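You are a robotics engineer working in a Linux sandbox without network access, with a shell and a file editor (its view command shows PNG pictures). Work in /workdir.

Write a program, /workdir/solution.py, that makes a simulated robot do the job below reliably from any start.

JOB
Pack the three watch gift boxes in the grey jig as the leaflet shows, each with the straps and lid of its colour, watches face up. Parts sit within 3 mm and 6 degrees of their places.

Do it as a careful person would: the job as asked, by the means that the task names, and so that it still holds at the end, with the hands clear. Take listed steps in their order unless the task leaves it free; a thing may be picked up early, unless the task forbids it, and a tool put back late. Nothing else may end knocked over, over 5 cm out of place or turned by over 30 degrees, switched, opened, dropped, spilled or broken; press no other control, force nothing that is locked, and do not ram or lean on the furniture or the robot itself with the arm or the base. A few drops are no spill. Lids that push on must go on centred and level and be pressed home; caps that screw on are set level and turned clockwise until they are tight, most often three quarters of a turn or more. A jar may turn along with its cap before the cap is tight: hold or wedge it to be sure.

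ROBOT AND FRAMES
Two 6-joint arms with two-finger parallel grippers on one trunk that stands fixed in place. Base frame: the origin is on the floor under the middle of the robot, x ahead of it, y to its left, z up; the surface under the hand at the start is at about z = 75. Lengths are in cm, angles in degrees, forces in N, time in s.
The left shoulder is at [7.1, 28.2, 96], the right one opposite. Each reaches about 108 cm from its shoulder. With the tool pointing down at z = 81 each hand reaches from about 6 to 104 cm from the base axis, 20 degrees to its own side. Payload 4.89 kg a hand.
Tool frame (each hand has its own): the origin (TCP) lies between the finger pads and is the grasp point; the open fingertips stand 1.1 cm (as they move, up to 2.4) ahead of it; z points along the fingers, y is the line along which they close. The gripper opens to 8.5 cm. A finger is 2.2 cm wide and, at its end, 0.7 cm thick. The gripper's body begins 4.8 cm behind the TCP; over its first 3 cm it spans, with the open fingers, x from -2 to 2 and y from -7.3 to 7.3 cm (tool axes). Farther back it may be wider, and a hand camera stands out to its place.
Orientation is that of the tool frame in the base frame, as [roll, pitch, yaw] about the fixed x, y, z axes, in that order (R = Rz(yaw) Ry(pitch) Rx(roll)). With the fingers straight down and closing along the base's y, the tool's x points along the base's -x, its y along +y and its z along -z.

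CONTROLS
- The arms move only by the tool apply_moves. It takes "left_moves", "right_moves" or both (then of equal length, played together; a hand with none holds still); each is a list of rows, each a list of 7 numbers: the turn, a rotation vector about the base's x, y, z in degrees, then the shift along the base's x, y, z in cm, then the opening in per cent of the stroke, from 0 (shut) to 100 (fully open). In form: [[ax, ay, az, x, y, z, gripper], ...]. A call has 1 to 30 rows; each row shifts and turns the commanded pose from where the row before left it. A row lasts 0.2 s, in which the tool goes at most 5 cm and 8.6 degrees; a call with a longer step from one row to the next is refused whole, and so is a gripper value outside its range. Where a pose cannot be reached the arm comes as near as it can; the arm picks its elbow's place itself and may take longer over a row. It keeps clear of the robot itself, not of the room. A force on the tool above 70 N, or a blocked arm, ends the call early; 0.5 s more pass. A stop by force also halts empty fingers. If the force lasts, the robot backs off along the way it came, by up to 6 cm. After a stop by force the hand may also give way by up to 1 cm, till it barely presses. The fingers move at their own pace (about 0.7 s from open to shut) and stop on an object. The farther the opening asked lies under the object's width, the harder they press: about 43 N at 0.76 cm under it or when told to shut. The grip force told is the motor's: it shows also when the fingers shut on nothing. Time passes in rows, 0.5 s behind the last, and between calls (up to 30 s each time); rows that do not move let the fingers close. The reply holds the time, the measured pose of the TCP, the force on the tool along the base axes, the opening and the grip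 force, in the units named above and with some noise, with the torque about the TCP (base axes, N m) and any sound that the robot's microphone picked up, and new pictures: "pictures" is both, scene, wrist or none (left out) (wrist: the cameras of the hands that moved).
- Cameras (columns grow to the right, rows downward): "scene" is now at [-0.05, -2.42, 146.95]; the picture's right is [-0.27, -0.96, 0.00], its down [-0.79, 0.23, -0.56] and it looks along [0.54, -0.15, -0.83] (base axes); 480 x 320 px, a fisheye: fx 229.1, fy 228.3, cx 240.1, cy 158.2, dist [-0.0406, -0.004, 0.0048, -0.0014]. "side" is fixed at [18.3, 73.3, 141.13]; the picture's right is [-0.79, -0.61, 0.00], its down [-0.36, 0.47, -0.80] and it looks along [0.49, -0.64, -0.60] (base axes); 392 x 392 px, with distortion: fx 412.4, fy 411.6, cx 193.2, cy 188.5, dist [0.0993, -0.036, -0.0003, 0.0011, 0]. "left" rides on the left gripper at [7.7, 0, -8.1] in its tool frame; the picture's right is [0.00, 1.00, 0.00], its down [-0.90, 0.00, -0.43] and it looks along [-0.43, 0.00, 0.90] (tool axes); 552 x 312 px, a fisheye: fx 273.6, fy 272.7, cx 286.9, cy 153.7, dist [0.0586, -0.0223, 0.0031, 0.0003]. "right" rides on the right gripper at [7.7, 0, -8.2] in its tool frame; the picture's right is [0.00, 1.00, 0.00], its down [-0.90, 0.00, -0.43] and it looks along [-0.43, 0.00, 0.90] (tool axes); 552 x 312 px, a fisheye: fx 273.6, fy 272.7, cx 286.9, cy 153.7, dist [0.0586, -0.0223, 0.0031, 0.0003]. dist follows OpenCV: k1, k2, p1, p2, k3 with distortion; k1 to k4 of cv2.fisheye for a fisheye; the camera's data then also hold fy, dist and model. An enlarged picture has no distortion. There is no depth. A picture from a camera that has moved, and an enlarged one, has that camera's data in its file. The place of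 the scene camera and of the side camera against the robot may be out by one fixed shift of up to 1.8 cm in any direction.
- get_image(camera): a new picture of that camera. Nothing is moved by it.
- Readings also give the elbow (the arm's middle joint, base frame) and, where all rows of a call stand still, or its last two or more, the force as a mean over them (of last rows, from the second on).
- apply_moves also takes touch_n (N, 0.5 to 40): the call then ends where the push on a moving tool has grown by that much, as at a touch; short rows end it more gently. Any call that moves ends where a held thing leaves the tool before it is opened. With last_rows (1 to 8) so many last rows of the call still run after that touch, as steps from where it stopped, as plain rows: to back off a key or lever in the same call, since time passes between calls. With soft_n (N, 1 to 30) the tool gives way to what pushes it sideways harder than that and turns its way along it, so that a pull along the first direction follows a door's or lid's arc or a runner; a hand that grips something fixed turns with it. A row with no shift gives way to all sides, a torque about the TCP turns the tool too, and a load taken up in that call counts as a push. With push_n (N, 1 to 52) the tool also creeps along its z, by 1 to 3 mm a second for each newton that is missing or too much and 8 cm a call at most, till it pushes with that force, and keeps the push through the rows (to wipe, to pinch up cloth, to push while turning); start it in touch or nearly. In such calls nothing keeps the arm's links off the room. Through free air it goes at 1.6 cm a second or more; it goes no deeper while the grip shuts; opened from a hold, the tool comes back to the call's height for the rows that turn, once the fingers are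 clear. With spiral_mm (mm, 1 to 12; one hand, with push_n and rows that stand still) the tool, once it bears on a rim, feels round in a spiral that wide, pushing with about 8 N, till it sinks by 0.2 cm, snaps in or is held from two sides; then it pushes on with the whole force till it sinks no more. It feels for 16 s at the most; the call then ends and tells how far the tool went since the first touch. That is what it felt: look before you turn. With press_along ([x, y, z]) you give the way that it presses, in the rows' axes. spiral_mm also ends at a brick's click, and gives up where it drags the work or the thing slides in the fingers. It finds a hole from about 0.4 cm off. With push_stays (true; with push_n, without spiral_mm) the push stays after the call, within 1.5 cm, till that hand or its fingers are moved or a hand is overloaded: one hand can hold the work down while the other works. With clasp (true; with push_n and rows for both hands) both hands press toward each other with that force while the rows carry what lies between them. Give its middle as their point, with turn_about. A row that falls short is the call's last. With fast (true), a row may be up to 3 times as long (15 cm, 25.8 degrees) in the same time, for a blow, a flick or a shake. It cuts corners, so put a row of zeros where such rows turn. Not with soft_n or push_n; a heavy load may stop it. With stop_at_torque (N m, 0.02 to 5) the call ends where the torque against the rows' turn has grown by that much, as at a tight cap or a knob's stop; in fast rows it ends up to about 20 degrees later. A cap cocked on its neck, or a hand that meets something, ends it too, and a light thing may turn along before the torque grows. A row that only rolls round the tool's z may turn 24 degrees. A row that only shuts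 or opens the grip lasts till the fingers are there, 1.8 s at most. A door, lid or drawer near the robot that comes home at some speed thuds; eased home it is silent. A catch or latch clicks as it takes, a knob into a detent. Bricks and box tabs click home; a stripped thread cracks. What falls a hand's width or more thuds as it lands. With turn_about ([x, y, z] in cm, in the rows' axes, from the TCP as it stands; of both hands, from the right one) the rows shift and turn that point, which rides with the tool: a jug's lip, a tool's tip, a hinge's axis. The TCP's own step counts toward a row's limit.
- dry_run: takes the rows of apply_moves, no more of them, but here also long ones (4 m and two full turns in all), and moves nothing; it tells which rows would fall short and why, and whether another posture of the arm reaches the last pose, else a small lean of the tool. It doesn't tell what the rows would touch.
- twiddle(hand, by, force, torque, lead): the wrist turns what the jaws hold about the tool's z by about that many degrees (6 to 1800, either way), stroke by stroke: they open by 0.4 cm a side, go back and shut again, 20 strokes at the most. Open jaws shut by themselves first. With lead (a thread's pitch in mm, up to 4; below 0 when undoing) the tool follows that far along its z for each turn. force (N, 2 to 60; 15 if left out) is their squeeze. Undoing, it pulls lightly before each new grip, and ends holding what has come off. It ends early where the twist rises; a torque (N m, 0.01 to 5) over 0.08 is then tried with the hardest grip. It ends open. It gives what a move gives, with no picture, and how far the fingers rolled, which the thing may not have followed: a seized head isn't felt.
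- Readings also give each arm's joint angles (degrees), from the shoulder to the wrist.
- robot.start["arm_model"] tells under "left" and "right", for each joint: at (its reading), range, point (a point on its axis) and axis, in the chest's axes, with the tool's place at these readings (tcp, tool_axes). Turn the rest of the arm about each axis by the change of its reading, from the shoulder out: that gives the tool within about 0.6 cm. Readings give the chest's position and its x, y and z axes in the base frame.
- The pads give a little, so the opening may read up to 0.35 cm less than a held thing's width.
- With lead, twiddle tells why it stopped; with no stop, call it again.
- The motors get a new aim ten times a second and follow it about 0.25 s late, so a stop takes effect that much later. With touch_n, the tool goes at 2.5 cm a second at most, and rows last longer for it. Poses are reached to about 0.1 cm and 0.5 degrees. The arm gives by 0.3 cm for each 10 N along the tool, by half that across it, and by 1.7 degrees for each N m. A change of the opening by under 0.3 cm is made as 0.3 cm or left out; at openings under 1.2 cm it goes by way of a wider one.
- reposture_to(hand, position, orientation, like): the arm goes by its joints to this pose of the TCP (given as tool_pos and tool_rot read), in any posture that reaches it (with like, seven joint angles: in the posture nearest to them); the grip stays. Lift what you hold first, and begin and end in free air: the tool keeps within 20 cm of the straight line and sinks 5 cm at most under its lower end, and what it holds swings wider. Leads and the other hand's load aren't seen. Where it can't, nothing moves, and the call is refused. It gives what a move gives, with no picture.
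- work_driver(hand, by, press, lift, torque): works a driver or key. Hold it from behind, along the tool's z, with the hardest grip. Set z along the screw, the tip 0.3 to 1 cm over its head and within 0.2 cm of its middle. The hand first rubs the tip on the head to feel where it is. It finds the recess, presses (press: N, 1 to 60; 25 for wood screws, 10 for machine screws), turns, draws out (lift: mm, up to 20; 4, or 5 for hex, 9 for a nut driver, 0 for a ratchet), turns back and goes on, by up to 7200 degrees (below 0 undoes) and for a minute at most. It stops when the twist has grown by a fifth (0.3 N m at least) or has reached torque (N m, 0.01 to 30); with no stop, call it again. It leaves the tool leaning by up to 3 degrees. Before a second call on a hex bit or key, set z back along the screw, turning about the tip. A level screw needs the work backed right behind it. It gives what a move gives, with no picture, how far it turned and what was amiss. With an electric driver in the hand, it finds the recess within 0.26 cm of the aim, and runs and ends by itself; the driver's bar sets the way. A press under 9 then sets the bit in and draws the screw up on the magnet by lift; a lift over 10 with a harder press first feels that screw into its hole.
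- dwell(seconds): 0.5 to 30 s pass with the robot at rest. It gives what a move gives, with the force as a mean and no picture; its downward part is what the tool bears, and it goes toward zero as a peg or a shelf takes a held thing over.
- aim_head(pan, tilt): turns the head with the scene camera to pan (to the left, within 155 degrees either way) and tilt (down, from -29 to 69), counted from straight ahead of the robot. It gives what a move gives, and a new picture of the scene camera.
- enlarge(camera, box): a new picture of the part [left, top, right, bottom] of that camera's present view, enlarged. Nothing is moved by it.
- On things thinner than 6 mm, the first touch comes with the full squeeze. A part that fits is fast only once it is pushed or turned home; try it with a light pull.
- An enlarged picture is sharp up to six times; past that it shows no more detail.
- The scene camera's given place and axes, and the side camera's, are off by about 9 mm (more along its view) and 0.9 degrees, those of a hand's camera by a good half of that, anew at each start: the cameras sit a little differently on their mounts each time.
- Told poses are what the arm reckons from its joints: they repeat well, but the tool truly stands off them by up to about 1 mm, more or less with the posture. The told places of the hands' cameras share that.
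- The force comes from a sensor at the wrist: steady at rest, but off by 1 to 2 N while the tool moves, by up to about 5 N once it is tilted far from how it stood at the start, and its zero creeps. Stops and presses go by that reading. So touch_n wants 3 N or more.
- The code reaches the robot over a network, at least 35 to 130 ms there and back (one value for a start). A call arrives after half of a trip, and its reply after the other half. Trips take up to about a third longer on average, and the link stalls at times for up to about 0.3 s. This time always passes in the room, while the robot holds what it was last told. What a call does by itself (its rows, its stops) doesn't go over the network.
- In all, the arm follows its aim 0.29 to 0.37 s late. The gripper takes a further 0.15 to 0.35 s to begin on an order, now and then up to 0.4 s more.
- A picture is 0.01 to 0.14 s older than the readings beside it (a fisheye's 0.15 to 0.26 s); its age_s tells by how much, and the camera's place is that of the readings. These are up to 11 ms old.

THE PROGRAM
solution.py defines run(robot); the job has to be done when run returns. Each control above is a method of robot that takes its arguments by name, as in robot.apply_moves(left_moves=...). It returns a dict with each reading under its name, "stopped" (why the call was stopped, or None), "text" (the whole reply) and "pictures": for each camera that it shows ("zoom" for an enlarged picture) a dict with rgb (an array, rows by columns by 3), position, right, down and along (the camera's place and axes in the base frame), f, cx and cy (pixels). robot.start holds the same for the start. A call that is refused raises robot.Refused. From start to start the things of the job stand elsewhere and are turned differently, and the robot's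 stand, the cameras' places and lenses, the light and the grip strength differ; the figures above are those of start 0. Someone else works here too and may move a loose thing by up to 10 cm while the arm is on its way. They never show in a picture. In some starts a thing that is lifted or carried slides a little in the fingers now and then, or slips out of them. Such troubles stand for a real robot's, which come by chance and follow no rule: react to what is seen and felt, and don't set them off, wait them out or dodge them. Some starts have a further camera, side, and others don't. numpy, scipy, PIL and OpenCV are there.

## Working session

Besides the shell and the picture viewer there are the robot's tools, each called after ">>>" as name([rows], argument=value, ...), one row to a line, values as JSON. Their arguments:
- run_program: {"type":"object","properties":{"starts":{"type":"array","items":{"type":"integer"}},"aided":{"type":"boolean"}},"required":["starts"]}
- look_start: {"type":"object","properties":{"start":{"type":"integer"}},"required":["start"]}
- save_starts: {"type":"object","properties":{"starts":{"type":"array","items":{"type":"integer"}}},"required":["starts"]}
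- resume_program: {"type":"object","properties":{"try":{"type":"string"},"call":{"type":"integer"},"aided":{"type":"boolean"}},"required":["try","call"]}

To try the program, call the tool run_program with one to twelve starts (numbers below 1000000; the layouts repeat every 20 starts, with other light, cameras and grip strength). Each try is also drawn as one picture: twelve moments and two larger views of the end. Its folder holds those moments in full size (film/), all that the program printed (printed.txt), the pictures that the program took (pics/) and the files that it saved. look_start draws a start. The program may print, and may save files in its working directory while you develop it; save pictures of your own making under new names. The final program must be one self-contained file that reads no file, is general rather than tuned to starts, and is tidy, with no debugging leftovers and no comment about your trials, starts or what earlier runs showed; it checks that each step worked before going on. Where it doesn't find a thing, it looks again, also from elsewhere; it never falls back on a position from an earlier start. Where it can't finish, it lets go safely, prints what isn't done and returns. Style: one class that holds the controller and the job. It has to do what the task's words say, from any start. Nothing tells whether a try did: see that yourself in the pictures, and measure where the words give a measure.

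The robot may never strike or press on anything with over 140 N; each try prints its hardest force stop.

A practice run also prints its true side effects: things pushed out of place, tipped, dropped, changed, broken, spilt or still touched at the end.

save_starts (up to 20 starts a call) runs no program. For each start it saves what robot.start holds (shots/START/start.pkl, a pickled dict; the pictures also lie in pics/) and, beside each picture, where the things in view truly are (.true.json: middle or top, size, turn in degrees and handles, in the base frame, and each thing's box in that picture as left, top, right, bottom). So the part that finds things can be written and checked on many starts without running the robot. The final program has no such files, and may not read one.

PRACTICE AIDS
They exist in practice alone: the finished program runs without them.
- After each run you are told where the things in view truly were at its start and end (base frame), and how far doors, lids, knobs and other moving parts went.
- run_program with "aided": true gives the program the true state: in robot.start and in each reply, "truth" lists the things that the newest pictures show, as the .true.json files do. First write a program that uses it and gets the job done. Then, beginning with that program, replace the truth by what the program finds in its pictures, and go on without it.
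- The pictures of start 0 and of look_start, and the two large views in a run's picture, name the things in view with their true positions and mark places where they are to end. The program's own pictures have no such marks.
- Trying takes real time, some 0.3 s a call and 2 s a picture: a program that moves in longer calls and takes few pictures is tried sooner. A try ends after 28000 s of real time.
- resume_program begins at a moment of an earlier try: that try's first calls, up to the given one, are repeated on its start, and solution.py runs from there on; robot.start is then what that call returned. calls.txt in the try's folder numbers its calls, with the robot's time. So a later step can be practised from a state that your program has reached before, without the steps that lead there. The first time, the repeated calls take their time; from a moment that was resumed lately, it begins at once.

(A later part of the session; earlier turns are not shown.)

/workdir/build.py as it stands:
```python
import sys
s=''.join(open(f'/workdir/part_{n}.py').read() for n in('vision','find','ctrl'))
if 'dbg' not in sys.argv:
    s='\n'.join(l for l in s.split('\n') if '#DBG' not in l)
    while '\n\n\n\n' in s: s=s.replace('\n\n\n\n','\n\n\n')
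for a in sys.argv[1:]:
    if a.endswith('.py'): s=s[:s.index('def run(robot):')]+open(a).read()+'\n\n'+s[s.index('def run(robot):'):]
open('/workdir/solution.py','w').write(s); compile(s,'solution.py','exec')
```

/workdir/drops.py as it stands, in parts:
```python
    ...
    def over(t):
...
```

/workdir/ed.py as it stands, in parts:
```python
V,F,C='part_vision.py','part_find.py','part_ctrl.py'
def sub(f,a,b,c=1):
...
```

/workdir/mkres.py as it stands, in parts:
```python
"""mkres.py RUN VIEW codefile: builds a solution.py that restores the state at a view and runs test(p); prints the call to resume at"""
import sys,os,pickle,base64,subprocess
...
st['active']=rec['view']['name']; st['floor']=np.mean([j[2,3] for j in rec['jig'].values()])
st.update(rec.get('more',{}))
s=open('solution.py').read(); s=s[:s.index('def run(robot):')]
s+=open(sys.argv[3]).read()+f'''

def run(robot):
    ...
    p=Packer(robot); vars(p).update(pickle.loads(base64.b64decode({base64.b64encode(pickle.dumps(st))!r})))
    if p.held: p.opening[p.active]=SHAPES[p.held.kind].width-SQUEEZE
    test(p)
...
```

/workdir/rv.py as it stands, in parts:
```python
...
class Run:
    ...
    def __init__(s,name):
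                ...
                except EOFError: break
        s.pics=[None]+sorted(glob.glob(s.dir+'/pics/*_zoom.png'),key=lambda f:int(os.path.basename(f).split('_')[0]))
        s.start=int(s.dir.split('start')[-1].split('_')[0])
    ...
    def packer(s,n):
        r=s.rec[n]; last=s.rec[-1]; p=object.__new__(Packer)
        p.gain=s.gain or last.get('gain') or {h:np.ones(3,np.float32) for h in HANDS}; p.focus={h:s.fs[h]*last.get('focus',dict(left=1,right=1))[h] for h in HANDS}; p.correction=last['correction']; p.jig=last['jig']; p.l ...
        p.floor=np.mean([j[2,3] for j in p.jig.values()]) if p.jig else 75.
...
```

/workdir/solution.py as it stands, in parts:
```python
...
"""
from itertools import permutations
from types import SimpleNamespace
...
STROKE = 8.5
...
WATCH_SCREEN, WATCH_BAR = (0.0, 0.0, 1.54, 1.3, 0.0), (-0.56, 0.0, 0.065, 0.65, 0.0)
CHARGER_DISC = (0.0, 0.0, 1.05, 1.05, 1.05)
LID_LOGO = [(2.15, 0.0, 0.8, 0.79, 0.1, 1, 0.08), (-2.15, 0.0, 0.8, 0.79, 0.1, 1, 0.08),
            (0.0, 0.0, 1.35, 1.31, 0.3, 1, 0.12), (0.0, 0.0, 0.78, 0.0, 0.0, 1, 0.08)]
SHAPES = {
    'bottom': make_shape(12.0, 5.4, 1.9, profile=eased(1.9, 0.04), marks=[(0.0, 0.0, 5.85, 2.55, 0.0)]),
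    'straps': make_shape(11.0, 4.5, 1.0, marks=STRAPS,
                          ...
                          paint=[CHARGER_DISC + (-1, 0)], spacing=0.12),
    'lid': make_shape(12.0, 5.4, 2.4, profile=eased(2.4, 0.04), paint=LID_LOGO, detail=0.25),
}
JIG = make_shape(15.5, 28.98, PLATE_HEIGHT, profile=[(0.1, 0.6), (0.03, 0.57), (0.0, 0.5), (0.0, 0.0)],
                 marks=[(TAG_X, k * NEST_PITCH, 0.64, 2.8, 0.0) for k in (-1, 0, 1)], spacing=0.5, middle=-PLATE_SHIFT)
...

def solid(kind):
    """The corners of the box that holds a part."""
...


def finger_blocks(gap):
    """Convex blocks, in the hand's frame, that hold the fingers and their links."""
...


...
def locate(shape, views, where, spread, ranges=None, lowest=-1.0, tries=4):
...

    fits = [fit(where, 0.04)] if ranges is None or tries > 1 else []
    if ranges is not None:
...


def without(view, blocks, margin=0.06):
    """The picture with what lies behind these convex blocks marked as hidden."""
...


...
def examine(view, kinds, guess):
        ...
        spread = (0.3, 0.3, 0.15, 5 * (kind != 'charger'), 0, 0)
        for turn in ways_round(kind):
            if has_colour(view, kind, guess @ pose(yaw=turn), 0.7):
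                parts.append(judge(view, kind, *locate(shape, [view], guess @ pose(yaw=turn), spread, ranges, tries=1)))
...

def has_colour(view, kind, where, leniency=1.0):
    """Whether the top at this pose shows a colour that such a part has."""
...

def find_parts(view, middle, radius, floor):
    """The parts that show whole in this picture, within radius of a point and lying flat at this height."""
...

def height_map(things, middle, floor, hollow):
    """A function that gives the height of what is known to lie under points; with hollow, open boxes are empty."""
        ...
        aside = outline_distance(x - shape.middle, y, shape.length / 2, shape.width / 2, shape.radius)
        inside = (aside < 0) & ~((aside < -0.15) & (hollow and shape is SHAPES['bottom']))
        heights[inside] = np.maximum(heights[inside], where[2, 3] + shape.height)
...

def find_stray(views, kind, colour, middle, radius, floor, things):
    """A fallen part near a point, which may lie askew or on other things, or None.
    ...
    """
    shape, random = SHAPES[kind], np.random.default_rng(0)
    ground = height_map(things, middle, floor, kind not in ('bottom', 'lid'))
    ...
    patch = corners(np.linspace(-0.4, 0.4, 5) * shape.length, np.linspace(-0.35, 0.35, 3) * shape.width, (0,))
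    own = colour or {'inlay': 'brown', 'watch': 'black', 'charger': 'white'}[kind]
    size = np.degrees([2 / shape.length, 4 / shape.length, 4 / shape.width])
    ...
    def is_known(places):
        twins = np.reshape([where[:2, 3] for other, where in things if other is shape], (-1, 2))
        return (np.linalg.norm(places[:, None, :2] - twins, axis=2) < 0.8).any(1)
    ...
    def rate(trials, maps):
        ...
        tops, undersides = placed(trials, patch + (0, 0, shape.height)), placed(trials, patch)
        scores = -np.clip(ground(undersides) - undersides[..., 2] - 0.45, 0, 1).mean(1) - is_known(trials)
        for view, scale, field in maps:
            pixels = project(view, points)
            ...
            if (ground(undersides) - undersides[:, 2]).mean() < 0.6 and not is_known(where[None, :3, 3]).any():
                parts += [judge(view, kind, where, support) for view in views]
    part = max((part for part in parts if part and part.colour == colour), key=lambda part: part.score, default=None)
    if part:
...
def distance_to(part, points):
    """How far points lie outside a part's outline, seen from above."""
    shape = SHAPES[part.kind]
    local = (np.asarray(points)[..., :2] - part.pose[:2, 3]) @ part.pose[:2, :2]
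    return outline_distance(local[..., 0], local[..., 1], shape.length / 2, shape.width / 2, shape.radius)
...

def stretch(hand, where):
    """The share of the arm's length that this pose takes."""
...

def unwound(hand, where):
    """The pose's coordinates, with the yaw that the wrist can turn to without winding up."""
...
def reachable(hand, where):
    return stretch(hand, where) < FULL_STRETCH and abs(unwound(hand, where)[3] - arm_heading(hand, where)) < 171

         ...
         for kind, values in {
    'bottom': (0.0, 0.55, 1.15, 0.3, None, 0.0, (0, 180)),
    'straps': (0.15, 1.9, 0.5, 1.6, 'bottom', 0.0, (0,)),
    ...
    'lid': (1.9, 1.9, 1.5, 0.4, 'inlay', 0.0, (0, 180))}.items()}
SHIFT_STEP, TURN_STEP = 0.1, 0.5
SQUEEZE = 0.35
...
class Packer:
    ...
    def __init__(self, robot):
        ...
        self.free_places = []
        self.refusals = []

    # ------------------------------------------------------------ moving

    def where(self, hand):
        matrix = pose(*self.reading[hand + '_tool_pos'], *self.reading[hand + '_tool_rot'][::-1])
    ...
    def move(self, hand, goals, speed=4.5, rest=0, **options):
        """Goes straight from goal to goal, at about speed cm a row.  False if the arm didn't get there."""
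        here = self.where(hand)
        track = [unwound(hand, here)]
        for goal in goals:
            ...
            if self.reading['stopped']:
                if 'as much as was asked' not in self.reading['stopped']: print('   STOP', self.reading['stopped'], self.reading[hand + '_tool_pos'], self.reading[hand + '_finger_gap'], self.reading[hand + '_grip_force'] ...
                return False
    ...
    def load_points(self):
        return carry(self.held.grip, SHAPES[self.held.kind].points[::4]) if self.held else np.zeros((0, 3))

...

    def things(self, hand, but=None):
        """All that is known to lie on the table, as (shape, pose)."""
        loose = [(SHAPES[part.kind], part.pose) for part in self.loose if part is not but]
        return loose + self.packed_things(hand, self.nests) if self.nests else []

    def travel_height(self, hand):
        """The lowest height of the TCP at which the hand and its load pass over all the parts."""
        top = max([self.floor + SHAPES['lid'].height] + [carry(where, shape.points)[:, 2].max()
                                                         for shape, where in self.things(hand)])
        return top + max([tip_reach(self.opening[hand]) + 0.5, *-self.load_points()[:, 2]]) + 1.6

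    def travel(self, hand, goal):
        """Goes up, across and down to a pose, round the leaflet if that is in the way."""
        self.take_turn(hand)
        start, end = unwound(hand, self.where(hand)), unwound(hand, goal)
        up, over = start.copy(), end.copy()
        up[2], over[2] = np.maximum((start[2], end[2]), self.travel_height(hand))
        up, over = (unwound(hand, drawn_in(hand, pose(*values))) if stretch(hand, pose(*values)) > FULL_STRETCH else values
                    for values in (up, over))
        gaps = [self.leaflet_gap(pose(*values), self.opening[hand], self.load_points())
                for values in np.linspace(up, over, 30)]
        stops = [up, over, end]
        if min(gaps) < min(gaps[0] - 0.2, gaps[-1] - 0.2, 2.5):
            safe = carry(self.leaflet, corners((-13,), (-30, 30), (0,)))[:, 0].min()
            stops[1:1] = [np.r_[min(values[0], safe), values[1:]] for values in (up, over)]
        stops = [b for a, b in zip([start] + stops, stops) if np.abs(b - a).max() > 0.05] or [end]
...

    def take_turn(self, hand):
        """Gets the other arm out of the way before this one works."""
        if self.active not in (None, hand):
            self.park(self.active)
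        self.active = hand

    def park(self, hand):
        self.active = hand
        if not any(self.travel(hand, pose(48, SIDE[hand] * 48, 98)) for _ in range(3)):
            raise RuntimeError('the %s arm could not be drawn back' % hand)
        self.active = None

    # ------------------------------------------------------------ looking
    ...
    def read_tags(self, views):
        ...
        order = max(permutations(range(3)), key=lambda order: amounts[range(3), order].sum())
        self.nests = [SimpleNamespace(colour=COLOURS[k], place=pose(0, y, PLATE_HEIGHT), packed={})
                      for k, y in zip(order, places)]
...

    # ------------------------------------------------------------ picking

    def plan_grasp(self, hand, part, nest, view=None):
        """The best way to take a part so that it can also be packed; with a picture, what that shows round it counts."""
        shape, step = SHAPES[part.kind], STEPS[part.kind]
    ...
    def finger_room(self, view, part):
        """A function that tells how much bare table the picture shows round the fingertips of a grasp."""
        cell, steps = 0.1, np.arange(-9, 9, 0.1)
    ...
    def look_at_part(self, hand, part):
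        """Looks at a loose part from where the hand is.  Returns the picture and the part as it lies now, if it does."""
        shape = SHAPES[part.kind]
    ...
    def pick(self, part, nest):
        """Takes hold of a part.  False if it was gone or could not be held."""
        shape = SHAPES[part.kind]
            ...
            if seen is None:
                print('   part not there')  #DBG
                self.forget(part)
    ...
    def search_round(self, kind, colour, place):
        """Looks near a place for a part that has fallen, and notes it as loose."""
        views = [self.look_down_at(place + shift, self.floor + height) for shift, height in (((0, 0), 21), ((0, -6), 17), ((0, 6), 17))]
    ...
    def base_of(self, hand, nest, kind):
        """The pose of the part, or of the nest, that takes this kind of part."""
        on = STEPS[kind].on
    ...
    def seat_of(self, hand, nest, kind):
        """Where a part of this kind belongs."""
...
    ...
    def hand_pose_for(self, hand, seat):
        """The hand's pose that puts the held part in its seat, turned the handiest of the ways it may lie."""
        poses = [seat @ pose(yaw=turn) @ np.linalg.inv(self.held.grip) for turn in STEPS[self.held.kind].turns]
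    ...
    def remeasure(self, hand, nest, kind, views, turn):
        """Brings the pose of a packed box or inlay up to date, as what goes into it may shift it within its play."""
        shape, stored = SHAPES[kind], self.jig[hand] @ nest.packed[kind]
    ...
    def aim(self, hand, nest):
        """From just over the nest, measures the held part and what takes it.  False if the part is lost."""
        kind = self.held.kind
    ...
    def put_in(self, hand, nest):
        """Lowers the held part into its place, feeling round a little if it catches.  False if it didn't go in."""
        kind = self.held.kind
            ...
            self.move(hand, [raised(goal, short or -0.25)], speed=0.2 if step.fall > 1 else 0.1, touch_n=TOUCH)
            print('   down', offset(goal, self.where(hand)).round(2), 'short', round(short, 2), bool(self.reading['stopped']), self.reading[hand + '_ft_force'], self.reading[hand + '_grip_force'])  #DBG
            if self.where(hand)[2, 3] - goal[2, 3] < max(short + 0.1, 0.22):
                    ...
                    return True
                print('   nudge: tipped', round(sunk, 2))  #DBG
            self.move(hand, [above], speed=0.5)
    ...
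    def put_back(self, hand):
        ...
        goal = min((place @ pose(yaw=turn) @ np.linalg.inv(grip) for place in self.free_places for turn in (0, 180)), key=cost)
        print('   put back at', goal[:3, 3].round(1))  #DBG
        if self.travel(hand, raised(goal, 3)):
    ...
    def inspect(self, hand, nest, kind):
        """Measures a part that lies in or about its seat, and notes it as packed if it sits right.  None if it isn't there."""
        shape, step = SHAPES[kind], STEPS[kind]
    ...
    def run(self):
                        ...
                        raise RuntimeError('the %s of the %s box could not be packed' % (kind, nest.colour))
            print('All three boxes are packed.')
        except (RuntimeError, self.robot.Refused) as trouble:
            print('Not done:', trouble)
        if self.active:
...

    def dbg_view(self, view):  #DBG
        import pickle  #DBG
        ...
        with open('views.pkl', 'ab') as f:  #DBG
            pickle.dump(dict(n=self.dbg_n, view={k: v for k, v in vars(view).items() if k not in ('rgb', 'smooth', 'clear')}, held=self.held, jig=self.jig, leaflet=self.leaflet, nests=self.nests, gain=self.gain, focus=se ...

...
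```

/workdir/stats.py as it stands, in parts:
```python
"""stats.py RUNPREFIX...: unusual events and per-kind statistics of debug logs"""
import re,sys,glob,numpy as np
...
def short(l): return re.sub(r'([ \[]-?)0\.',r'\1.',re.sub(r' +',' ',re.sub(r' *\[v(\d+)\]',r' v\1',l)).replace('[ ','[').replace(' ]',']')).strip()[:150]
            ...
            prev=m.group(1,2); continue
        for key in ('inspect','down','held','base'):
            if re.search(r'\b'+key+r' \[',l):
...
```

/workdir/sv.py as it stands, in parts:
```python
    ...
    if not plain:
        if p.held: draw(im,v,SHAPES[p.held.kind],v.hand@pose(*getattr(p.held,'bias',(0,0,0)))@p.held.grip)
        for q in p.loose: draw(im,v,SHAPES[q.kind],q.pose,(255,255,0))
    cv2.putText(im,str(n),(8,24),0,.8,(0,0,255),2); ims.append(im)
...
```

```bash
cd /workdir && cp part_*.py old/ && cat > e3.py <<'E'
from ed import *
# ---------------- vision
sub(V,"""    'bottom': make_shape(12.0, 5.4, 1.9, profile=eased(1.9, 0.04), marks=[(0.0, 0.0, 5.85, 2.55, 0.0)]),""",
"""    'bottom': make_shape(12.0, 5.4, 1.9, profile=eased(1.9, 0.04), marks=[INNER_RIM]),""")
sub(V,"CHARGER_DISC = (0.0, 0.0, 1.05, 1.05, 1.05)\n","CHARGER_DISC, CHARGER_FOOT = (0.0, 0.0, 1.05, 1.05, 1.05), (0.0, 0.0, 1.25, 1.25, 1.25)\nINNER_RIM = (0.0, 0.0, 5.85, 2.55, 0.0)\nWATCH_WITH_LUGS = 4.2\n")
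sub(V,"""    'lid': make_shape(12.0, 5.4, 2.4, profile=eased(2.4, 0.04), paint=LID_LOGO, detail=0.25),
}
""","""    'lid': make_shape(12.0, 5.4, 2.4, profile=eased(2.4, 0.04), paint=LID_LOGO, detail=0.25,
                      marks=[(0.0, 0.0, 1.41, 1.37, 0.36), (0.0, 0.0, 1.29, 1.25, 0.24)]),
}
LYING = {
    'upright': SHAPES,
    'upturned': {
        'bottom': make_shape(12.0, 5.4, 1.9, profile=eased(1.9, 0.04)),
        'straps': make_shape(11.0, 4.5, 1.0),
        'inlay': make_shape(11.5, 4.9, 2.0),
        'watch': make_shape(3.8, 3.2, 1.15, 0.7, eased(1.15, 0.42, 4), spacing=0.12, lugs=1.15),
        'charger': make_shape(2.8, 2.8, 1.0, 1.4, [(0.0, 0.76), (0.0, 0.06)], marks=[CHARGER_FOOT], spacing=0.12),
        'lid': make_shape(12.0, 5.4, 2.4, profile=eased(2.4, 0.04), marks=[INNER_RIM])},
    'on edge': {kind: make_shape(shape.length, shape.height, shape.width) for kind, shape in SHAPES.items() if shape.length > 5},
}
GUIDE = make_shape(2.0, 2.0, 0.55)
""")
between(V,'def solid(kind):','def finger_blocks','''def solid(shape):
    """The corners of the box that holds a shape."""
    return corners((-shape.length / 2, shape.length / 2), (-shape.width / 2, shape.width / 2), (0, shape.height))


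''')
between(V,'    fits = [fit(where, 0.04)] if ranges','def without(','''    def best(fits):
        return max(fits, key=lambda fit: fit[1])

    if ranges is None:
        return fit(where, 0.04)
    starts = search_edges(shape, views, where, np.array(ranges, float), lowest)
    fits = [fit(start, max(max(ranges[:3]) / 8, 0.06)) for start in starts[:tries]]
    if tries > 1:
        fits.append(fit(where, 0.04))
        fits += [fit(best(fits)[0] @ pose(x), 0.04) for x in (-0.3, -0.15, 0.15, 0.3)]
    return best(fits)


''')
# ---------------- finding
between(F,'def has_colour(','def find_parts(','''def has_colour(view, kind, where, leniency=1.0, lying='upright'):
    """Whether the top at this pose shows a colour that such a part has."""
    shape = LYING[lying][kind]

    def amount(material):
        return share(view, shape, where, material) / leniency

    if kind == 'watch':
        return amount('neutral') + amount('blue') > 0.8
    if kind == 'charger' or kind == 'straps' and lying != 'upright':
        return amount('white') > 0.7
    return tint(view, shape, where) in (('brown',) if kind == 'inlay' else COLOURS)


def judge(view, kind, where, support, lying='upright'):
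    """The part with a score, if the picture bears out its colour, edges and pattern at this pose."""
    shape = LYING[lying][kind]
    plain = kind == 'bottom' or lying != 'upright'
    if support < (0.45 if plain else 0.25) or shows(view, carry(where, shape.face[::5, ::5])).mean() < 0.85:
        return None
    if plain:
        printed = SHAPES['lid' if kind == 'bottom' else kind]
        match = 0.7 - max(0, *(pattern_match(view, printed, where @ pose(z=shape.height - printed.height, yaw=turn))
                               for turn in ways_round(kind)))
        match -= 0.5 * share(view, shape, where, 'white') * (kind == 'bottom')
    else:
        match = pattern_match(view, shape, where)
        if kind == 'watch':
            match = min(match, pattern_match(view, WATCH_CYAN, where, (-1, 0.5, 0.5))) + 0.1
    if kind == 'charger':
        match = max(match, support)
    if match < 0.5 or share(view, shape, where, 'green') > 0.12 or not has_colour(view, kind, where, lying=lying):
        return None
    return SimpleNamespace(kind=kind, colour=tint(view, shape, where) if kind in COLOURED else None, lying=lying, shape=shape,
                           pose=where, score=support + match, support=support, match=match, flat=True)


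''')
sub(F,'def find_stray(views, kind, colour, middle, radius, floor, things):','def find_stray(views, kind, colour, lying, middle, radius, floor, things):')
sub(F,"shape, random = SHAPES[kind], np.random.default_rng(0)","shape, random = LYING[lying][kind], np.random.default_rng(0)")
sub(F,"""    own = colour or {""","""    if kind == 'straps' and lying != 'upright':
        colour = 'white'
    own = colour or {""")
sub(F,"if other is shape], (-1, 2))","if other is SHAPES[kind]], (-1, 2))")
sub(F,"mean(1) - is_known(trials)","mean(1) - is_known(trials)\n        scores -= np.cos(np.radians(trials[:, 4:])).prod(1) < np.cos(np.radians(STEEPEST))")
sub(F,"        for turn in ways_round(kind):\n            guess = pose(*values)","        for turn in ways_round(kind) if lying == 'upright' else (0,):\n            guess = pose(*values)")
sub(F,"parts += [judge(view, kind, where, support) for view in views]","parts += [judge(view, kind, where, support, lying) for view in views]")
sub(F,"if part and part.colour == colour), key","if part and (part.colour == colour or colour == 'white')), key")
sub(F,"    shape = SHAPES[part.kind]\n    local","    shape = part.shape\n    local")
sub(F,"def height_map(","STEEPEST = 48\n\n\ndef height_map(")
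sub(F,"(hollow and shape is SHAPES['bottom'])","(hollow and shape is SHAPES['bottom'])")
# ---------------- control
between(C,'def stretch(','def unwound(','''def inner_wrist(hand, where):
    """How far out and up from the shoulder the forearm ends when the hand is at this pose."""
    plane = pose(ARM_BASE_X, SIDE[hand] * ARM_BASE_Y, SHOULDER_Z, arm_heading(hand, where))
    local = np.linalg.inv(plane) @ where
    wrist, up = carry(local, (0, 0, WRIST_HEIGHT))[[0, 2]], local[[0, 2], 2]
    return wrist + WRIST_BACK * np.array([-up[1], up[0]]) / np.linalg.norm(up)


def stretch(hand, where):
    """The share of the arm's length that this pose takes."""
    return np.linalg.norm(inner_wrist(hand, where)) / ARM_LENGTH


''')
sub(C,"    return stretch(hand, where) < FULL_STRETCH and abs(unwound(hand, where)[3] - arm_heading(hand, where)) < 171",
"""    return (stretch(hand, where) < FULL_STRETCH and abs(unwound(hand, where)[3] - arm_heading(hand, where)) < 171
            and inner_wrist(hand, where)[1] + SHOULDER_Z > TABLE_Z + 11 and where[2, 2] > np.cos(np.radians(70)))""")
between(C,"    'bottom': (0.0, 0.55,","SHIFT_STEP,","""    'bottom': (0.0, 0.55, 1.3, 0.3, None, 0.0, (0, 180)),
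    'straps': (0.15, 1.9, 0.85, 1.75, 'bottom', 0.0, (0,)),
    'inlay': (1.15, 1.9, 1.15, 0.45, 'bottom', 0.0, (0,)),
    'watch': (2.75, 3.15, 1.0, 0.4, 'inlay', POCKETS['watch'][0], (0,)),
    'charger': (2.75, 3.15, 0.85, 0.4, 'inlay', POCKETS['charger'][0], range(0, 360, 15)),
    'lid': (1.9, 1.9, 1.9, 0.4, 'inlay', 0.0, (0, 180))}.items()}
""")
sub(C,"        self.refusals = []\n\n    # ---","        self.refusals = []\n        self.came_from = None\n        self.mishap = False\n\n    # ---")
sub(C,"        here = self.where(hand)\n        track =","        here, self.came_from = self.where(hand), self.where(hand)[:2, 3]\n        track =")
sub(C,"carry(self.held.grip, SHAPES[self.held.kind].points[::4])","carry(self.held.grip, self.held.shape.points[::4])")
between(C,"    def things(self","    def take_turn(",'''    def things(self, hand, but=None):
        """All that is known to lie on the table, as (shape, pose)."""
        if not self.nests:
            return []
        guides = [(GUIDE, self.jig[hand] @ nest.place @ pose(*place))
                  for nest in self.nests for place in corners((-5.5, 5.5), (-2.2, 2.2), (0,))]
        return [(part.shape, part.pose) for part in self.loose if part is not but] + self.packed_things(hand, self.nests) + guides

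    def travel_height(self, hand, way):
        """The lowest height of the TCP at which the hand and its load pass over the parts on this way of poses."""
        outline = np.vstack([hand_points(self.opening[hand]), self.load_points()])
        points = np.vstack([carry(raised(where, -where[2, 3]), outline) for where in way])
        drop = -points[:, 2].min()
        low = points[points[:, 2] < 6 - drop, :2]
        tops = [carry(where, solid(shape))[:, 2].max() for shape, where in self.things(hand)
                if clearance(np.c_[low, np.full(len(low), where[2, 3])], [(shape, where)]) < 3]
        return max([self.floor + 2.0] + tops) + drop + (1.4 if self.held else 2.0)

    def travel(self, hand, goal):
        """Goes up, across and down to a pose, round the leaflet if that is in the way."""
        self.take_turn(hand)
        start, end = unwound(hand, self.where(hand)), unwound(hand, goal)
        stops = [start, end]
        gaps = [self.leaflet_gap(pose(*values), self.opening[hand], self.load_points())
                for values in np.linspace(*(np.r_[values[:2], max(start[2], end[2]), values[3:]] for values in stops), 30)]
        if min(gaps) < min(gaps[0] - 0.2, gaps[-1] - 0.2, 2.5):
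            safe = carry(self.leaflet, corners((-13,), (-30, 30), (0,)))[:, 0].min()
            stops[1:1] = [np.r_[min(values[0], safe), values[1:]] for values in stops]
        way = [pose(*values) for a, b in zip(stops, stops[1:]) for values in np.linspace(a, b, 20)]
        height = max(start[2], end[2], self.travel_height(hand, way))
        stops = [pose(*values[:2], height, *values[3:]) for values in stops]
        stops = [unwound(hand, drawn_in(hand, stop) if stretch(hand, stop) > FULL_STRETCH else stop) for stop in stops] + [end]
        stops = [b for a, b in zip([start] + stops, stops) if np.abs(b - a).max() > 0.05] or [end]
        return self.move(hand, [pose(*values) for values in stops], speed=3.5 if self.held else 4.7, rest=2)

    def hovering(self, hand, where):
        """The pose, raised or lowered to where the hand and its load are just clear of the parts."""
        return drawn_in(hand, raised(where, self.travel_height(hand, [where]) + 0.1 - where[2, 3]))

''')
sub(C,"SimpleNamespace(colour=COLOURS[k], place=pose(0, y, PLATE_HEIGHT), packed={})","SimpleNamespace(colour=COLOURS[k], place=pose(0, y, PLATE_HEIGHT), packed={}, attempts=Counter())")
sub(V,"from itertools import permutations","from collections import Counter\nfrom itertools import permutations, product")
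between(C,"    # ------------------------------------------------------------ picking","    def dbg_view(",open('new_ctrl.txt').read())
E
cat > new_ctrl.txt <<'E'
    def search_round(self, kind, colour, place):
        """Looks near a place for a part that has fallen, and notes it as loose."""
        self.mishap = True
        for middle in place + np.array([(0, 0), (-11, 0), (11, 0), (0, -13), (0, 13)]):
            views = [self.look_down_at(middle + (0, aside), self.floor + height) for aside, height in ((0, 21), (-6, 17), (6, 17))]
            part = None
            for lying, shapes in LYING.items():
                if kind in shapes and (part is None or lying == 'upturned' and kind in ('bottom', 'charger')):
                    rival = find_stray(views, kind, colour, lying, middle, 10, self.floor, self.things(self.active))
                    print('   stray', lying, rival and (coordinates(rival.pose).round(1).tolist(), round(rival.support, 2), round(rival.match, 2), rival.flat), middle.round(1))  #DBG
                    if rival and (part is None or rival.score > part.score + 0.15):
                        part = rival
            if part:
                if part.flat:
                    x, y, _, yaw, _, _ = coordinates(part.pose)
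                    part.pose = pose(x, y, self.floor, yaw)
                part.colour, part.score = colour, part.score + 1
                self.loose.append(part)
                return part
        return None

    # ------------------------------------------------------------ picking

    def grips(self, part):
        """The ways to hold a part, as (hand's pose on the part, width between the fingers, cost)."""
        shape, long = part.shape, part.shape.length > 5
        depth = STEPS[part.kind].depth if part.lying != 'on edge' else 1.5
        for turn in range(0, 360, {'charger': 15, 'watch': 90}.get(part.kind, 180)):
            width = WATCH_WITH_LUGS if part.kind == 'watch' and turn % 180 else shape.width
            choices = [(shift, lean, 0.8 * abs(shift) + 0.3 * abs(lean))
                       for shift, lean in product(range(-4, 5) if long else (0,), range(-24, 25, 6))]
            if part.lying == 'upturned':
                choices += [(-4, lean, -8) for lean in (-42, -50)] if long else [(0, -60, -8)]
            for shift, lean, cost in choices:
                lift = PAD_HALF_WIDTH * abs(np.sin(np.radians(lean)))
                local = pose(z=shape.height - depth + lift, yaw=turn) @ pose(shift, pitch=lean) @ pose(z=tip_reach(width))
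                yield local, width, cost + 3 * (width != shape.width)

    def plan_grasp(self, hand, part, nest, view=None):
        """The best way to take a part so that it can also be packed; with a picture, what that shows round it counts."""
        room = self.finger_room(view, part) if view and part.flat else lambda where, gap: 1.0
        near = [(other, where) for other, where in self.things(hand, but=part)
                if np.linalg.norm(where[:2, 3] - part.pose[:2, 3]) < (12 if part.lying == 'upright' else 30) + other.width / 2]
        refused = [where for other, where in self.refusals if other == hand]
        habit = len(refused) + 0.1 * max(-SIDE[hand] * part.pose[1, 3], 0) - 0.8 * (hand == self.active)
        seat = self.seat_of(hand, nest, part.kind)
        best = None
        for local, width, cost in sorted(self.grips(part), key=lambda grip: grip[2]):
            where, turn = part.pose @ local, coordinates(local)[3]
            cost += habit + abs(coordinates(where)[3]) / 90 + sum(10 for p in refused if np.abs(p - where).max() < 0.5)
            poses = [where, where @ pose(z=HOVER), raised(where, HOVER)]
            if part.lying == 'upright':
                packing = min(STEPS[part.kind].turns, key=lambda way: abs(wrap(turn + way)))
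                poses.append(raised(seat @ pose(yaw=packing) @ local, 3))
                cost += abs(wrap(turn + packing)) / 70
            if best and cost > best.cost or not all(reachable(hand, p) for p in poses):
                continue
            cost += 150 * max(0, *(stretch(hand, p) - EASY_STRETCH for p in poses))
            for margin in (0.55, 0.3):
                gap = width + 2 * margin
                leaflet = min(self.leaflet_gap(p, gap) for p in poses[:2])
                points = carry(where, hand_points(gap))
                space = min(clearance(points, near) + 0.1, points[:, 2].min() - self.floor + 0.4)
                total = (cost + 4 * (0.55 - margin) + 15 * max(0.45 - min(space, room(where, gap)), 0) + 20 * (space < 0.05)
                         + 10 * max(1.5 - leaflet, 0) ** 2)
                if leaflet > 0.3 and (best is None or total < best.cost):
                    best = SimpleNamespace(hand=hand, pose=where, width=width, gap=gap, free=space > 0.05, cost=total)
        return best

    def finger_room(self, view, part):
        """A function that tells how much bare table the picture shows round the fingertips of a grasp."""
        cell, steps = 0.1, np.arange(-9, 9, 0.1)
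        points = (corners(steps, steps, (self.floor,)) + (*part.pose[:2, 3], 0)).reshape(len(steps), len(steps), 3)
        judged = shows(without(view, [carry(part.pose, part.shape.points)], 0.15), points)
        blocked = cv2.blur((1 - materials(view, points)['green']) * judged, (3, 3)) > 0.6
        distance = distance_transform_edt(~blocked) - distance_transform_edt(blocked) if blocked.any() else None

        def room(where, gap):
            if distance is None:
                return 1.0
            ys = gap / 2 + np.array([0, 0.4, PAD_THICKNESS + 0.2])
            tips = carry(where, corners(np.linspace(-1, 1, 5) * PAD_HALF_WIDTH, np.r_[ys, -ys], (-tip_reach(gap),)))
            cells = np.clip(np.rint((tips[:, :2] - points[0, 0, :2]) / cell).astype(int), 0, len(blocked) - 1)
            return max(distance[cells[:, 0], cells[:, 1]].min() * cell, -0.5)

        return room

    def look_closely(self, hand, shape, where, border=0.0):
        return self.look(hand, carry(where, solid(shape) * (1.1, 1.1, 1) + np.sign(solid(shape)) * (border, border, 0)))

    def look_at_part(self, hand, part):
        """Looks at a loose part from where the hand is.  Returns the picture and the part as it lies now, if it does."""
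        view = self.look_closely(hand, part.shape, part.pose, 2.2)
        if part.flat and part.lying == 'upright':
            self.forget(part)
            found = [other for other in self.note_parts([view], part.pose[:2, 3], 10)
                     if (other.kind, other.colour) == (part.kind, part.colour)]
            if not found:
                return view, None
            part = min(found, key=lambda other: np.linalg.norm(other.pose[:2, 3] - part.pose[:2, 3]))
            part.pose = raised(part.pose, self.floor - part.pose[2, 3])
        askew = not part.flat
        part.pose, support = locate(part.shape, [view], part.pose, (0.2, 0.2, 0.05 * askew, 1, askew, askew), (0.4, 0.4, 0, 2, 0, 0))
        return view, part if support > 0.6 * part.support else None

    def pick(self, part, nest):
        """Takes hold of a part.  False if it was gone or could not be held."""
        grasp = min(filter(None, [self.plan_grasp(hand, part, nest) for hand in HANDS]), key=lambda g: g.cost, default=None)
        for _ in range(4):
            if grasp is None:
                break
            hand, place = grasp.hand, part.pose[:2, 3]
            self.opening[hand] = grasp.width + 2.0
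            if not self.travel(hand, grasp.pose @ pose(z=HOVER)):
                self.refusals.append((hand, grasp.pose))
                break
            view, seen = self.look_at_part(hand, part)
            if seen is None:
                print('   part not there')  #DBG
                self.forget(part)
                found = self.note_parts([self.look_down_at(place, self.floor + 19)]) if part.flat else []
                if not any((other.kind, other.colour) == (part.kind, part.colour) for other in found):
                    self.search_round(part.kind, part.colour, place)
                return False
            part = seen
            grasp = self.plan_grasp(hand, part, nest, view)
            if grasp is None:
                break
            print('   seen', hand, coordinates(part.pose).round(2)[:4 if part.flat else 6], round(part.support, 2), round(part.match, 2), 'grasp', offset(part.pose, grasp.pose).round()[[0, 3, 4]], round(grasp.gap, 1), round(grasp.cost, 1))  #DBG
            if not grasp.free or len(self.refusals) >= 2:
                self.make_room(hand, part)
                return False
            change = offset(view.hand, grasp.pose @ pose(z=HOVER))
            if np.linalg.norm(change[:3]) < 3.5 and np.abs(change[3:]).max() < 25 and self.close_in(grasp, part):
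                return True
        part.score -= 0.5
        return False

    def close_in(self, grasp, part):
        """Comes down round a part, makes sure that it still lies there, closes the fingers on it and lifts it."""
        hand, shape = grasp.hand, part.shape
        self.opening[hand] = grasp.gap
        height = np.clip(self.travel_height(hand, [grasp.pose]) - 1.2 - grasp.pose[2, 3], STEPS[part.kind].depth + 0.8, HOVER)
        self.move(hand, [grasp.pose @ pose(z=height)], rest=2)
        view = self.look_closely(hand, shape, part.pose)
        if part.flat:
            view = without(view, [carry(where, other.points) for other, where in self.things(hand, but=part)
                                  if np.linalg.norm(where[:2, 3] - part.pose[:2, 3]) < 12 and other.height > 1.5])
        where, support = locate(shape, [view], part.pose, (0.2, 0.2, 0.08, 2 * (part.kind != 'charger'), 0, 0), (0.4, 0.4, 0, 4, 0, 0))
        sight = carry(where, (0, 0, shape.height)) - view.camera[:3, 3]
        bias = sight / sight[2] * (where[2, 3] - part.pose[2, 3]) * part.flat
        where = pose(*-bias) @ where
        change = offset(part.pose, where)
        if support < 0.5 * part.support or np.abs(change[:2]).max() > 0.25 or part.kind != 'charger' and abs(change[3]) > 4:
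            print('   moved', change.round(2)[:4], round(support, 2))  #DBG
            return False
        self.move(hand, [grasp.pose], speed=0.4, touch_n=TOUCH + 1)
        if np.linalg.norm(offset(grasp.pose, self.where(hand))[:3]) < 0.3:
            self.set_opening(hand, grasp.width - SQUEEZE)
            print('   grip', self.reading[hand + '_finger_gap'], self.reading[hand + '_grip_force'], self.reading[hand + '_ft_force'], 'bias', bias[2].round(2))  #DBG
            if self.holding(hand) and abs(self.reading[hand + '_finger_gap'] - grasp.width) < 0.3:
                grip = np.linalg.inv(self.where(hand)) @ part.pose @ pose(*change[:3])
                self.held = SimpleNamespace(**vars(part), width=grasp.width, grip=pose(y=-grip[1, 3]) @ grip,
                                            bias=bias @ grasp.pose[:3, :3])
                self.free_places += [part.pose] * part.flat
                self.refusals = []
                self.forget(part)
                if self.move(hand, [raised(self.where(hand), 1.2)], speed=0.5, rest=2):
                    self.measure_grip(hand, first=True)
                return True
            self.set_opening(hand, grasp.gap + 0.5)
        print('   refused', offset(grasp.pose, self.where(hand)).round(2))  #DBG
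        self.refusals.append((hand, grasp.pose))
        self.move(hand, [grasp.pose @ pose(z=3)], speed=0.9)
        return False

    def measure_grip(self, hand, first=False, lowest=-1.0):
        """Measures how the held part sits in the fingers now; it may have slid.  False if the picture doesn't tell."""
        held = self.held
        shape, turning = held.shape, held.kind != 'charger'
        view = self.look_closely(hand, shape, self.where(hand) @ held.grip)
        seeming = view.hand @ pose(*held.bias)
        expected = seeming @ held.grip
        along = np.abs(held.grip[0, :2]).round() if turning else np.ones(2)
        tipping = along[::-1] * (1.0 if shape.length > 5 else 0.4)
        if first:
            where, support = locate(shape, [view], expected, (0.1, 0.1, 0.06, turning, *tipping[::-1] + 0.1), (0.2, 0.2, 0.2, 0, 0, 0), lowest)
        else:
            where, support = locate(shape, [view], expected, (0.04, 0.04, 0.02, 0.4 * turning, *0.4 * tipping[::-1]), None, lowest)
        spread = (*0.1 + 0.4 * along, 0.4, turning, *0.5 + 4 * along)
        slid, slid_support = max((locate(shape, [view], expected, spread, (*size * along, size, 0, *10 * size * along * turning), lowest, 3)
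                                  for size in (0.5, 1.3)), key=lambda fit: fit[1])
        print('   first' if first else '   held', offset(expected, where).round(2), round(support, 2), 'SLID' if slid_support > support + 0.12 else 'or', offset(expected, slid).round(2), round(slid_support, 2), self.reading[view.name + '_grip_force'])  #DBG
        if slid_support > support + 0.12:
            where, support = slid, slid_support
        held.grip = np.linalg.inv(seeming) @ where
        return support > 0.3

    def drag(self, hand, part, shift):
        """Draws a part along under the fingertips."""
        self.opening[hand] = 1.3
        yaw = (coordinates(part.pose)[3] + 90) % 180 - 90
        start = pose(*carry(part.pose, (0, 0, part.shape.height)), yaw) @ pose(z=tip_reach(1.3))
        self.forget(part)
        self.refusals = []
        if self.travel(hand, raised(start, 1.5)):
            if not self.move(hand, [raised(start, -part.shape.height)], speed=0.15, touch_n=TOUCH):
                self.move(hand, [pose(*shift) @ self.where(hand)], speed=0.1 + 0.05 * np.hypot(*shift), push_n=5)
            self.move(hand, [raised(self.where(hand), start[2, 3] + 2 - self.where(hand)[2, 3])], speed=0.9)

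    def make_room(self, hand, part):
        """Draws a part away from the things that keep the fingers from it."""
        outline = carry(part.pose, part.shape.points[::3])
        things = [(shape, where) for shape, where in self.things(hand, but=part)
                  if where[2, 3] + shape.height > outline[:, 2].min() + 0.3]

        def gaps(shift):
            points = outline + (*shift, 0)
            return np.array([clearance(np.c_[points[:, :2], np.full(len(points), where[2, 3])], [(shape, where)])
                             for shape, where in things] + [self.leaflet_gap(pose(*points.mean(0)), STROKE) - 3])

        def cost(shift):
            squeezed = max((np.minimum(gaps(shift * 0), 0.3) - gaps(shift * stage)).max() for stage in (0.2, 0.4, 0.7, 1))
            return 10 * max(squeezed - 0.1, 0) + np.maximum(2 - gaps(shift), 0).max() + 0.15 * np.hypot(*shift)

        shift = min((distance * pose(yaw=angle)[:2, 0] for distance in (1.5, 3, 5) for angle in range(0, 360, 15)), key=cost)
        print('   nudge room', shift.round(1), round(cost(shift), 2))  #DBG
        self.drag(hand, part, shift)
        self.search_round(part.kind, part.colour, part.pose[:2, 3] + shift)

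    # ------------------------------------------------------------ packing

    def base_of(self, hand, nest, kind):
        """The pose of the part, or of the nest, that takes this kind of part."""
        on = STEPS[kind].on
        return self.jig[hand] @ (nest.packed[on] if on else nest.place)

    def seat_of(self, hand, nest, kind):
        """Where a part of this kind belongs."""
        x, y, _, yaw, _, _ = coordinates(self.base_of(hand, nest, kind))
        return pose(x, y, self.jig[hand][2, 3] + PLATE_HEIGHT + STEPS[kind].seat, yaw) @ pose(STEPS[kind].along)

    def hand_pose_for(self, hand, seat):
        """The hand's pose that puts the held part in its seat, turned the handiest of the ways it may lie."""
        poses = [seat @ pose(yaw=turn) @ np.linalg.inv(self.held.grip) for turn in STEPS[self.held.kind].turns]
        return min(poses, key=lambda where: abs(coordinates(where)[3]) + 1000 * (not reachable(hand, where)))

    def bring(self, hand, nest, goal):
        """Carries the held part to a pose over its nest, from one end of the nest rather than across the other boxes."""
        jig = self.jig[hand]
        start, end = (carry(np.linalg.inv(jig), (where @ self.held.grip)[:3, 3])[:2] for where in (self.where(hand), goal))
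        others = [other.place[1, 3] for other in self.nests if other is not nest and other.packed]
        lane = 11.0 if self.held.shape.length > 5 else 9.5

        def stop(point):
            return self.hovering(hand, pose(*jig[:3, :2] @ (point - end)) @ goal)

        def cost(route):
            points = np.vstack([np.linspace(a, b, 30) for a, b in zip([start] + route, route + [end])])
            steps = np.linalg.norm(np.diff(points, axis=0), axis=1)
            x, y = points[1:].T
            risky = sum(outline_distance(x, y - other, 6, 2.7) < 3 for other in others + [end[1]] * (x.size == 0))
            risky = risky + (np.abs(x) < 7) * (np.abs(np.abs(y - end[1]) - 2.7) < 1.5) * bool(nest.packed)
            return (steps * (1 + 6 * risky)).sum() + 1000 * any(
                self.leaflet_gap(stop(point), self.held.width, self.load_points()) < 1.5 for point in route)

        routes = [[]]
        for x in (-lane, lane - 2, lane):
            gate = np.array([x, end[1]])
            routes += [[gate], [np.array([x, np.clip(start[1], -17, 17)]), gate]]
        route = min(routes, key=cost)
        print('   route', np.round(route).tolist())  #DBG
        return all(self.travel(hand, where) and self.holding(hand) for where in [stop(point) for point in route + [end]])

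    def remeasure(self, hand, nest, kind, views, turn):
        """Brings the pose of a packed box or inlay up to date, as what goes into it may shift it within its play."""
        shape, stored = SHAPES[kind], self.jig[hand] @ nest.packed[kind]
        hidden = [carry(where, other.points) for other, where in self.packed_things(hand, self.nests)
                  if where[2, 3] + other.height > stored[2, 3] + shape.height + 0.1]
        views = [without(view, hidden) for view in views]
        if kind == 'inlay':
            views += [brown_only(view) for view in views]
        where, support = locate(shape, views, stored, (0.1, 0.1, 0, turn, 0, 0), (0.25, 0.25, 0, turn, 0, 0), shape.height - 0.1)
        print('   base', offset(stored, where).round(2)[[0, 1, 3]], round(support, 2), turn)  #DBG
        if support > 0.4 and np.abs(offset(stored, where)[:2]).max() < 0.25:
            nest.packed[kind] = np.linalg.inv(self.jig[hand]) @ where

    def aim(self, hand, nest):
        """From just over the nest, measures the held part and what takes it.  False if the part is lost."""
        kind, shape, on = self.held.kind, self.held.shape, STEPS[self.held.kind].on
        seat = self.seat_of(hand, nest, kind)
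        goal = self.hand_pose_for(hand, seat)
        ahead = carry(np.linalg.inv(goal), seat[:3, 3])[0]
        goal = pose(*goal[:3, 3], coordinates(goal)[3]) @ pose(np.clip(ahead + 2.3, 0, 2.5) if shape.length > 5 and on else 0)
        if not (self.bring(hand, nest, goal) and self.measure_grip(hand)):
            return False
        if on:
            shown = np.minimum(solid(SHAPES[on]), (0 if shape.length > 5 else np.inf, np.inf, np.inf))
            view = self.look(hand, carry(self.base_of(hand, nest, kind), shown))
            self.remeasure(hand, nest, on, [without(view, [carry(view.hand @ self.held.grip, shape.points)])], 0.3)
        return True

    def put_in(self, hand, nest):
        """Lowers the held part into its place, feeling round a little if it catches.  False if it didn't go in."""
        kind, shape, step = self.held.kind, self.held.shape, STEPS[self.held.kind]
        plate = self.jig[hand][2, 3] + PLATE_HEIGHT
        entry = max([step.rim] + [where[2, 3] - PLATE_HEIGHT + SHAPES[other].height for other, where in nest.packed.items()
                                  if kind == 'lid']) - step.seat
        for probe in PROBES:
            if not (self.holding(hand) and self.aim(hand, nest)):
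                return False
            seat = self.seat_of(hand, nest, kind)
            goal = self.hand_pose_for(hand, seat @ pose(*probe))
            tips = carry(goal, finger_points(self.held.width))[:, 2].min()
            short = max(plate + step.rim + 0.03 - tips, 0)
            if short > step.fall or goal[2, 2] < np.cos(np.radians(30)):
                return False
            above = raised(goal, entry + 0.4)
            if not (self.move(hand, [raised(above, 0.6), above], speed=0.5, touch_n=2 * TOUCH) and self.settle(hand, above)):
                continue
            self.move(hand, [raised(goal, short or -0.25)], speed=0.1, touch_n=TOUCH)
            print('   down', offset(goal, self.where(hand)).round(2), 'short', round(short, 2), bool(self.reading['stopped']), self.reading[hand + '_ft_force'], self.reading[hand + '_grip_force'])  #DBG
            if not self.holding(hand):
                return False
            if self.where(hand)[2, 3] - goal[2, 3] < max(short + 0.1, 0.22):
                self.measure_grip(hand, lowest=np.clip(step.rim - step.seat - short, 0.1, shape.height - 0.1))
                highest = carry(np.linalg.inv(seat) @ self.where(hand) @ self.held.grip, solid(shape)[::2])[:, 2].max()
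                if highest < short + 0.4:
                    return True
                print('   nudge: tipped', round(highest, 2))  #DBG
            self.move(hand, [above], speed=0.5)
        return False

    def put_back(self, hand):
        """Sets the held part down where the table has become free; if it is the wrong way up, so that it tips over."""
        held, here, things = self.held, self.where(hand), self.things(hand)
        load, body = self.load_points(), hand_points(held.width + 1)
        tips = [(np.eye(4), 100 * (held.lying != 'upright'))]
        if held.lying == 'upturned':
            tips += [(pose(pitch=side * angle), 115 - angle) for side in (-1, 1) for angle in (104, 108, 113)]
        if held.lying == 'on edge':
            tips += [(pose(roll=side * 40), 0) for side in (-1, 1)]

        def options():
            for place, turn, (tip, cost) in product(self.free_places, range(0, 360, 30), tips):
                goal = place @ pose(yaw=turn) @ tip @ pose(z=-held.shape.height / 2) @ np.linalg.inv(held.grip)
                goal = raised(goal, self.floor - carry(goal, load)[:, 2].min())
                points = carry(goal, body)
                if points[:, 2].min() > self.floor - 0.2 and reachable(hand, goal) and stretch(hand, raised(goal, HOVER)) < 0.97:
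                    room = min(clearance(np.vstack([carry(goal, load), points]), things), self.leaflet_gap(goal, STROKE) - 1)
                    if held.lying != 'upright' and cost == 100:
                        ring_round = carry(place, ring(16, 16, 16, 1.0)[0] @ np.eye(2, 3))
                        cost += sum(10 * (clearance(place[:3, 3] + part * (ring_round - place[:3, 3]), things) < 0) for part in (0.4, 0.7, 1))
                        cost += 0.2 * abs((coordinates(goal)[3] - arm_heading(hand, goal)) % 180 - 90)
                    yield goal, (cost + 200 * max(0.8 - room, 0) + 0.2 * np.linalg.norm(goal[:2, 3] - here[:2, 3])
                                 + 0.03 * abs(unwound(hand, goal)[3] - unwound(hand, here)[3]))

        goal, cost = min(options(), key=lambda option: option[1], default=(None, 0))
        print('   put back at', goal is not None and coordinates(goal).round(1), round(cost))  #DBG
        if goal is not None and self.travel(hand, raised(goal, 2.5)):
            self.move(hand, [raised(goal, -1.5)], speed=0.2, touch_n=TOUCH)

    def release(self, hand):
        """Lets go and lifts the hand.  Returns where the part should be: under the hand or, if it fell, a little way back."""
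        place, back = (self.where(hand) @ self.held.grip)[:2, 3], self.came_from - self.where(hand)[:2, 3]
        if not self.holding(hand):
            place = place + back * min(1, 3.5 / (np.linalg.norm(back) + 1e-9))
        self.set_opening(hand, self.held.width + (0.9 if self.held.lying == 'upright' else 2.0))
        self.held = None
        self.move(hand, [self.where(hand) @ pose(z=2.5)], speed=0.9)
        return place

    def inspect(self, hand, nest, kind):
        """Measures a part that lies in or about its seat, and notes it as packed if it sits right.  None if it isn't there."""
        shape, step = SHAPES[kind], STEPS[kind]
        seat = self.seat_of(hand, nest, kind)
        nest.packed.pop(kind, None)
        self.opening[hand] = STROKE
        views, surroundings = [], []
        for shift in ((3, 0),) if shape.length > 5 else ((0, -3), (0, 3)):
            self.travel(hand, drawn_in(hand, seat @ pose(*shift, shape.height + HOVER)))
            views.append(self.look_closely(hand, shape, seat, 0.7))
            surroundings.append(views[-1] if shape.length > 5 else self.look_closely(hand, SHAPES[step.on], self.base_of(hand, nest, kind)))
        turning, lowest = kind != 'charger', np.clip(step.rim - step.seat, 0.1, shape.height - 0.1)
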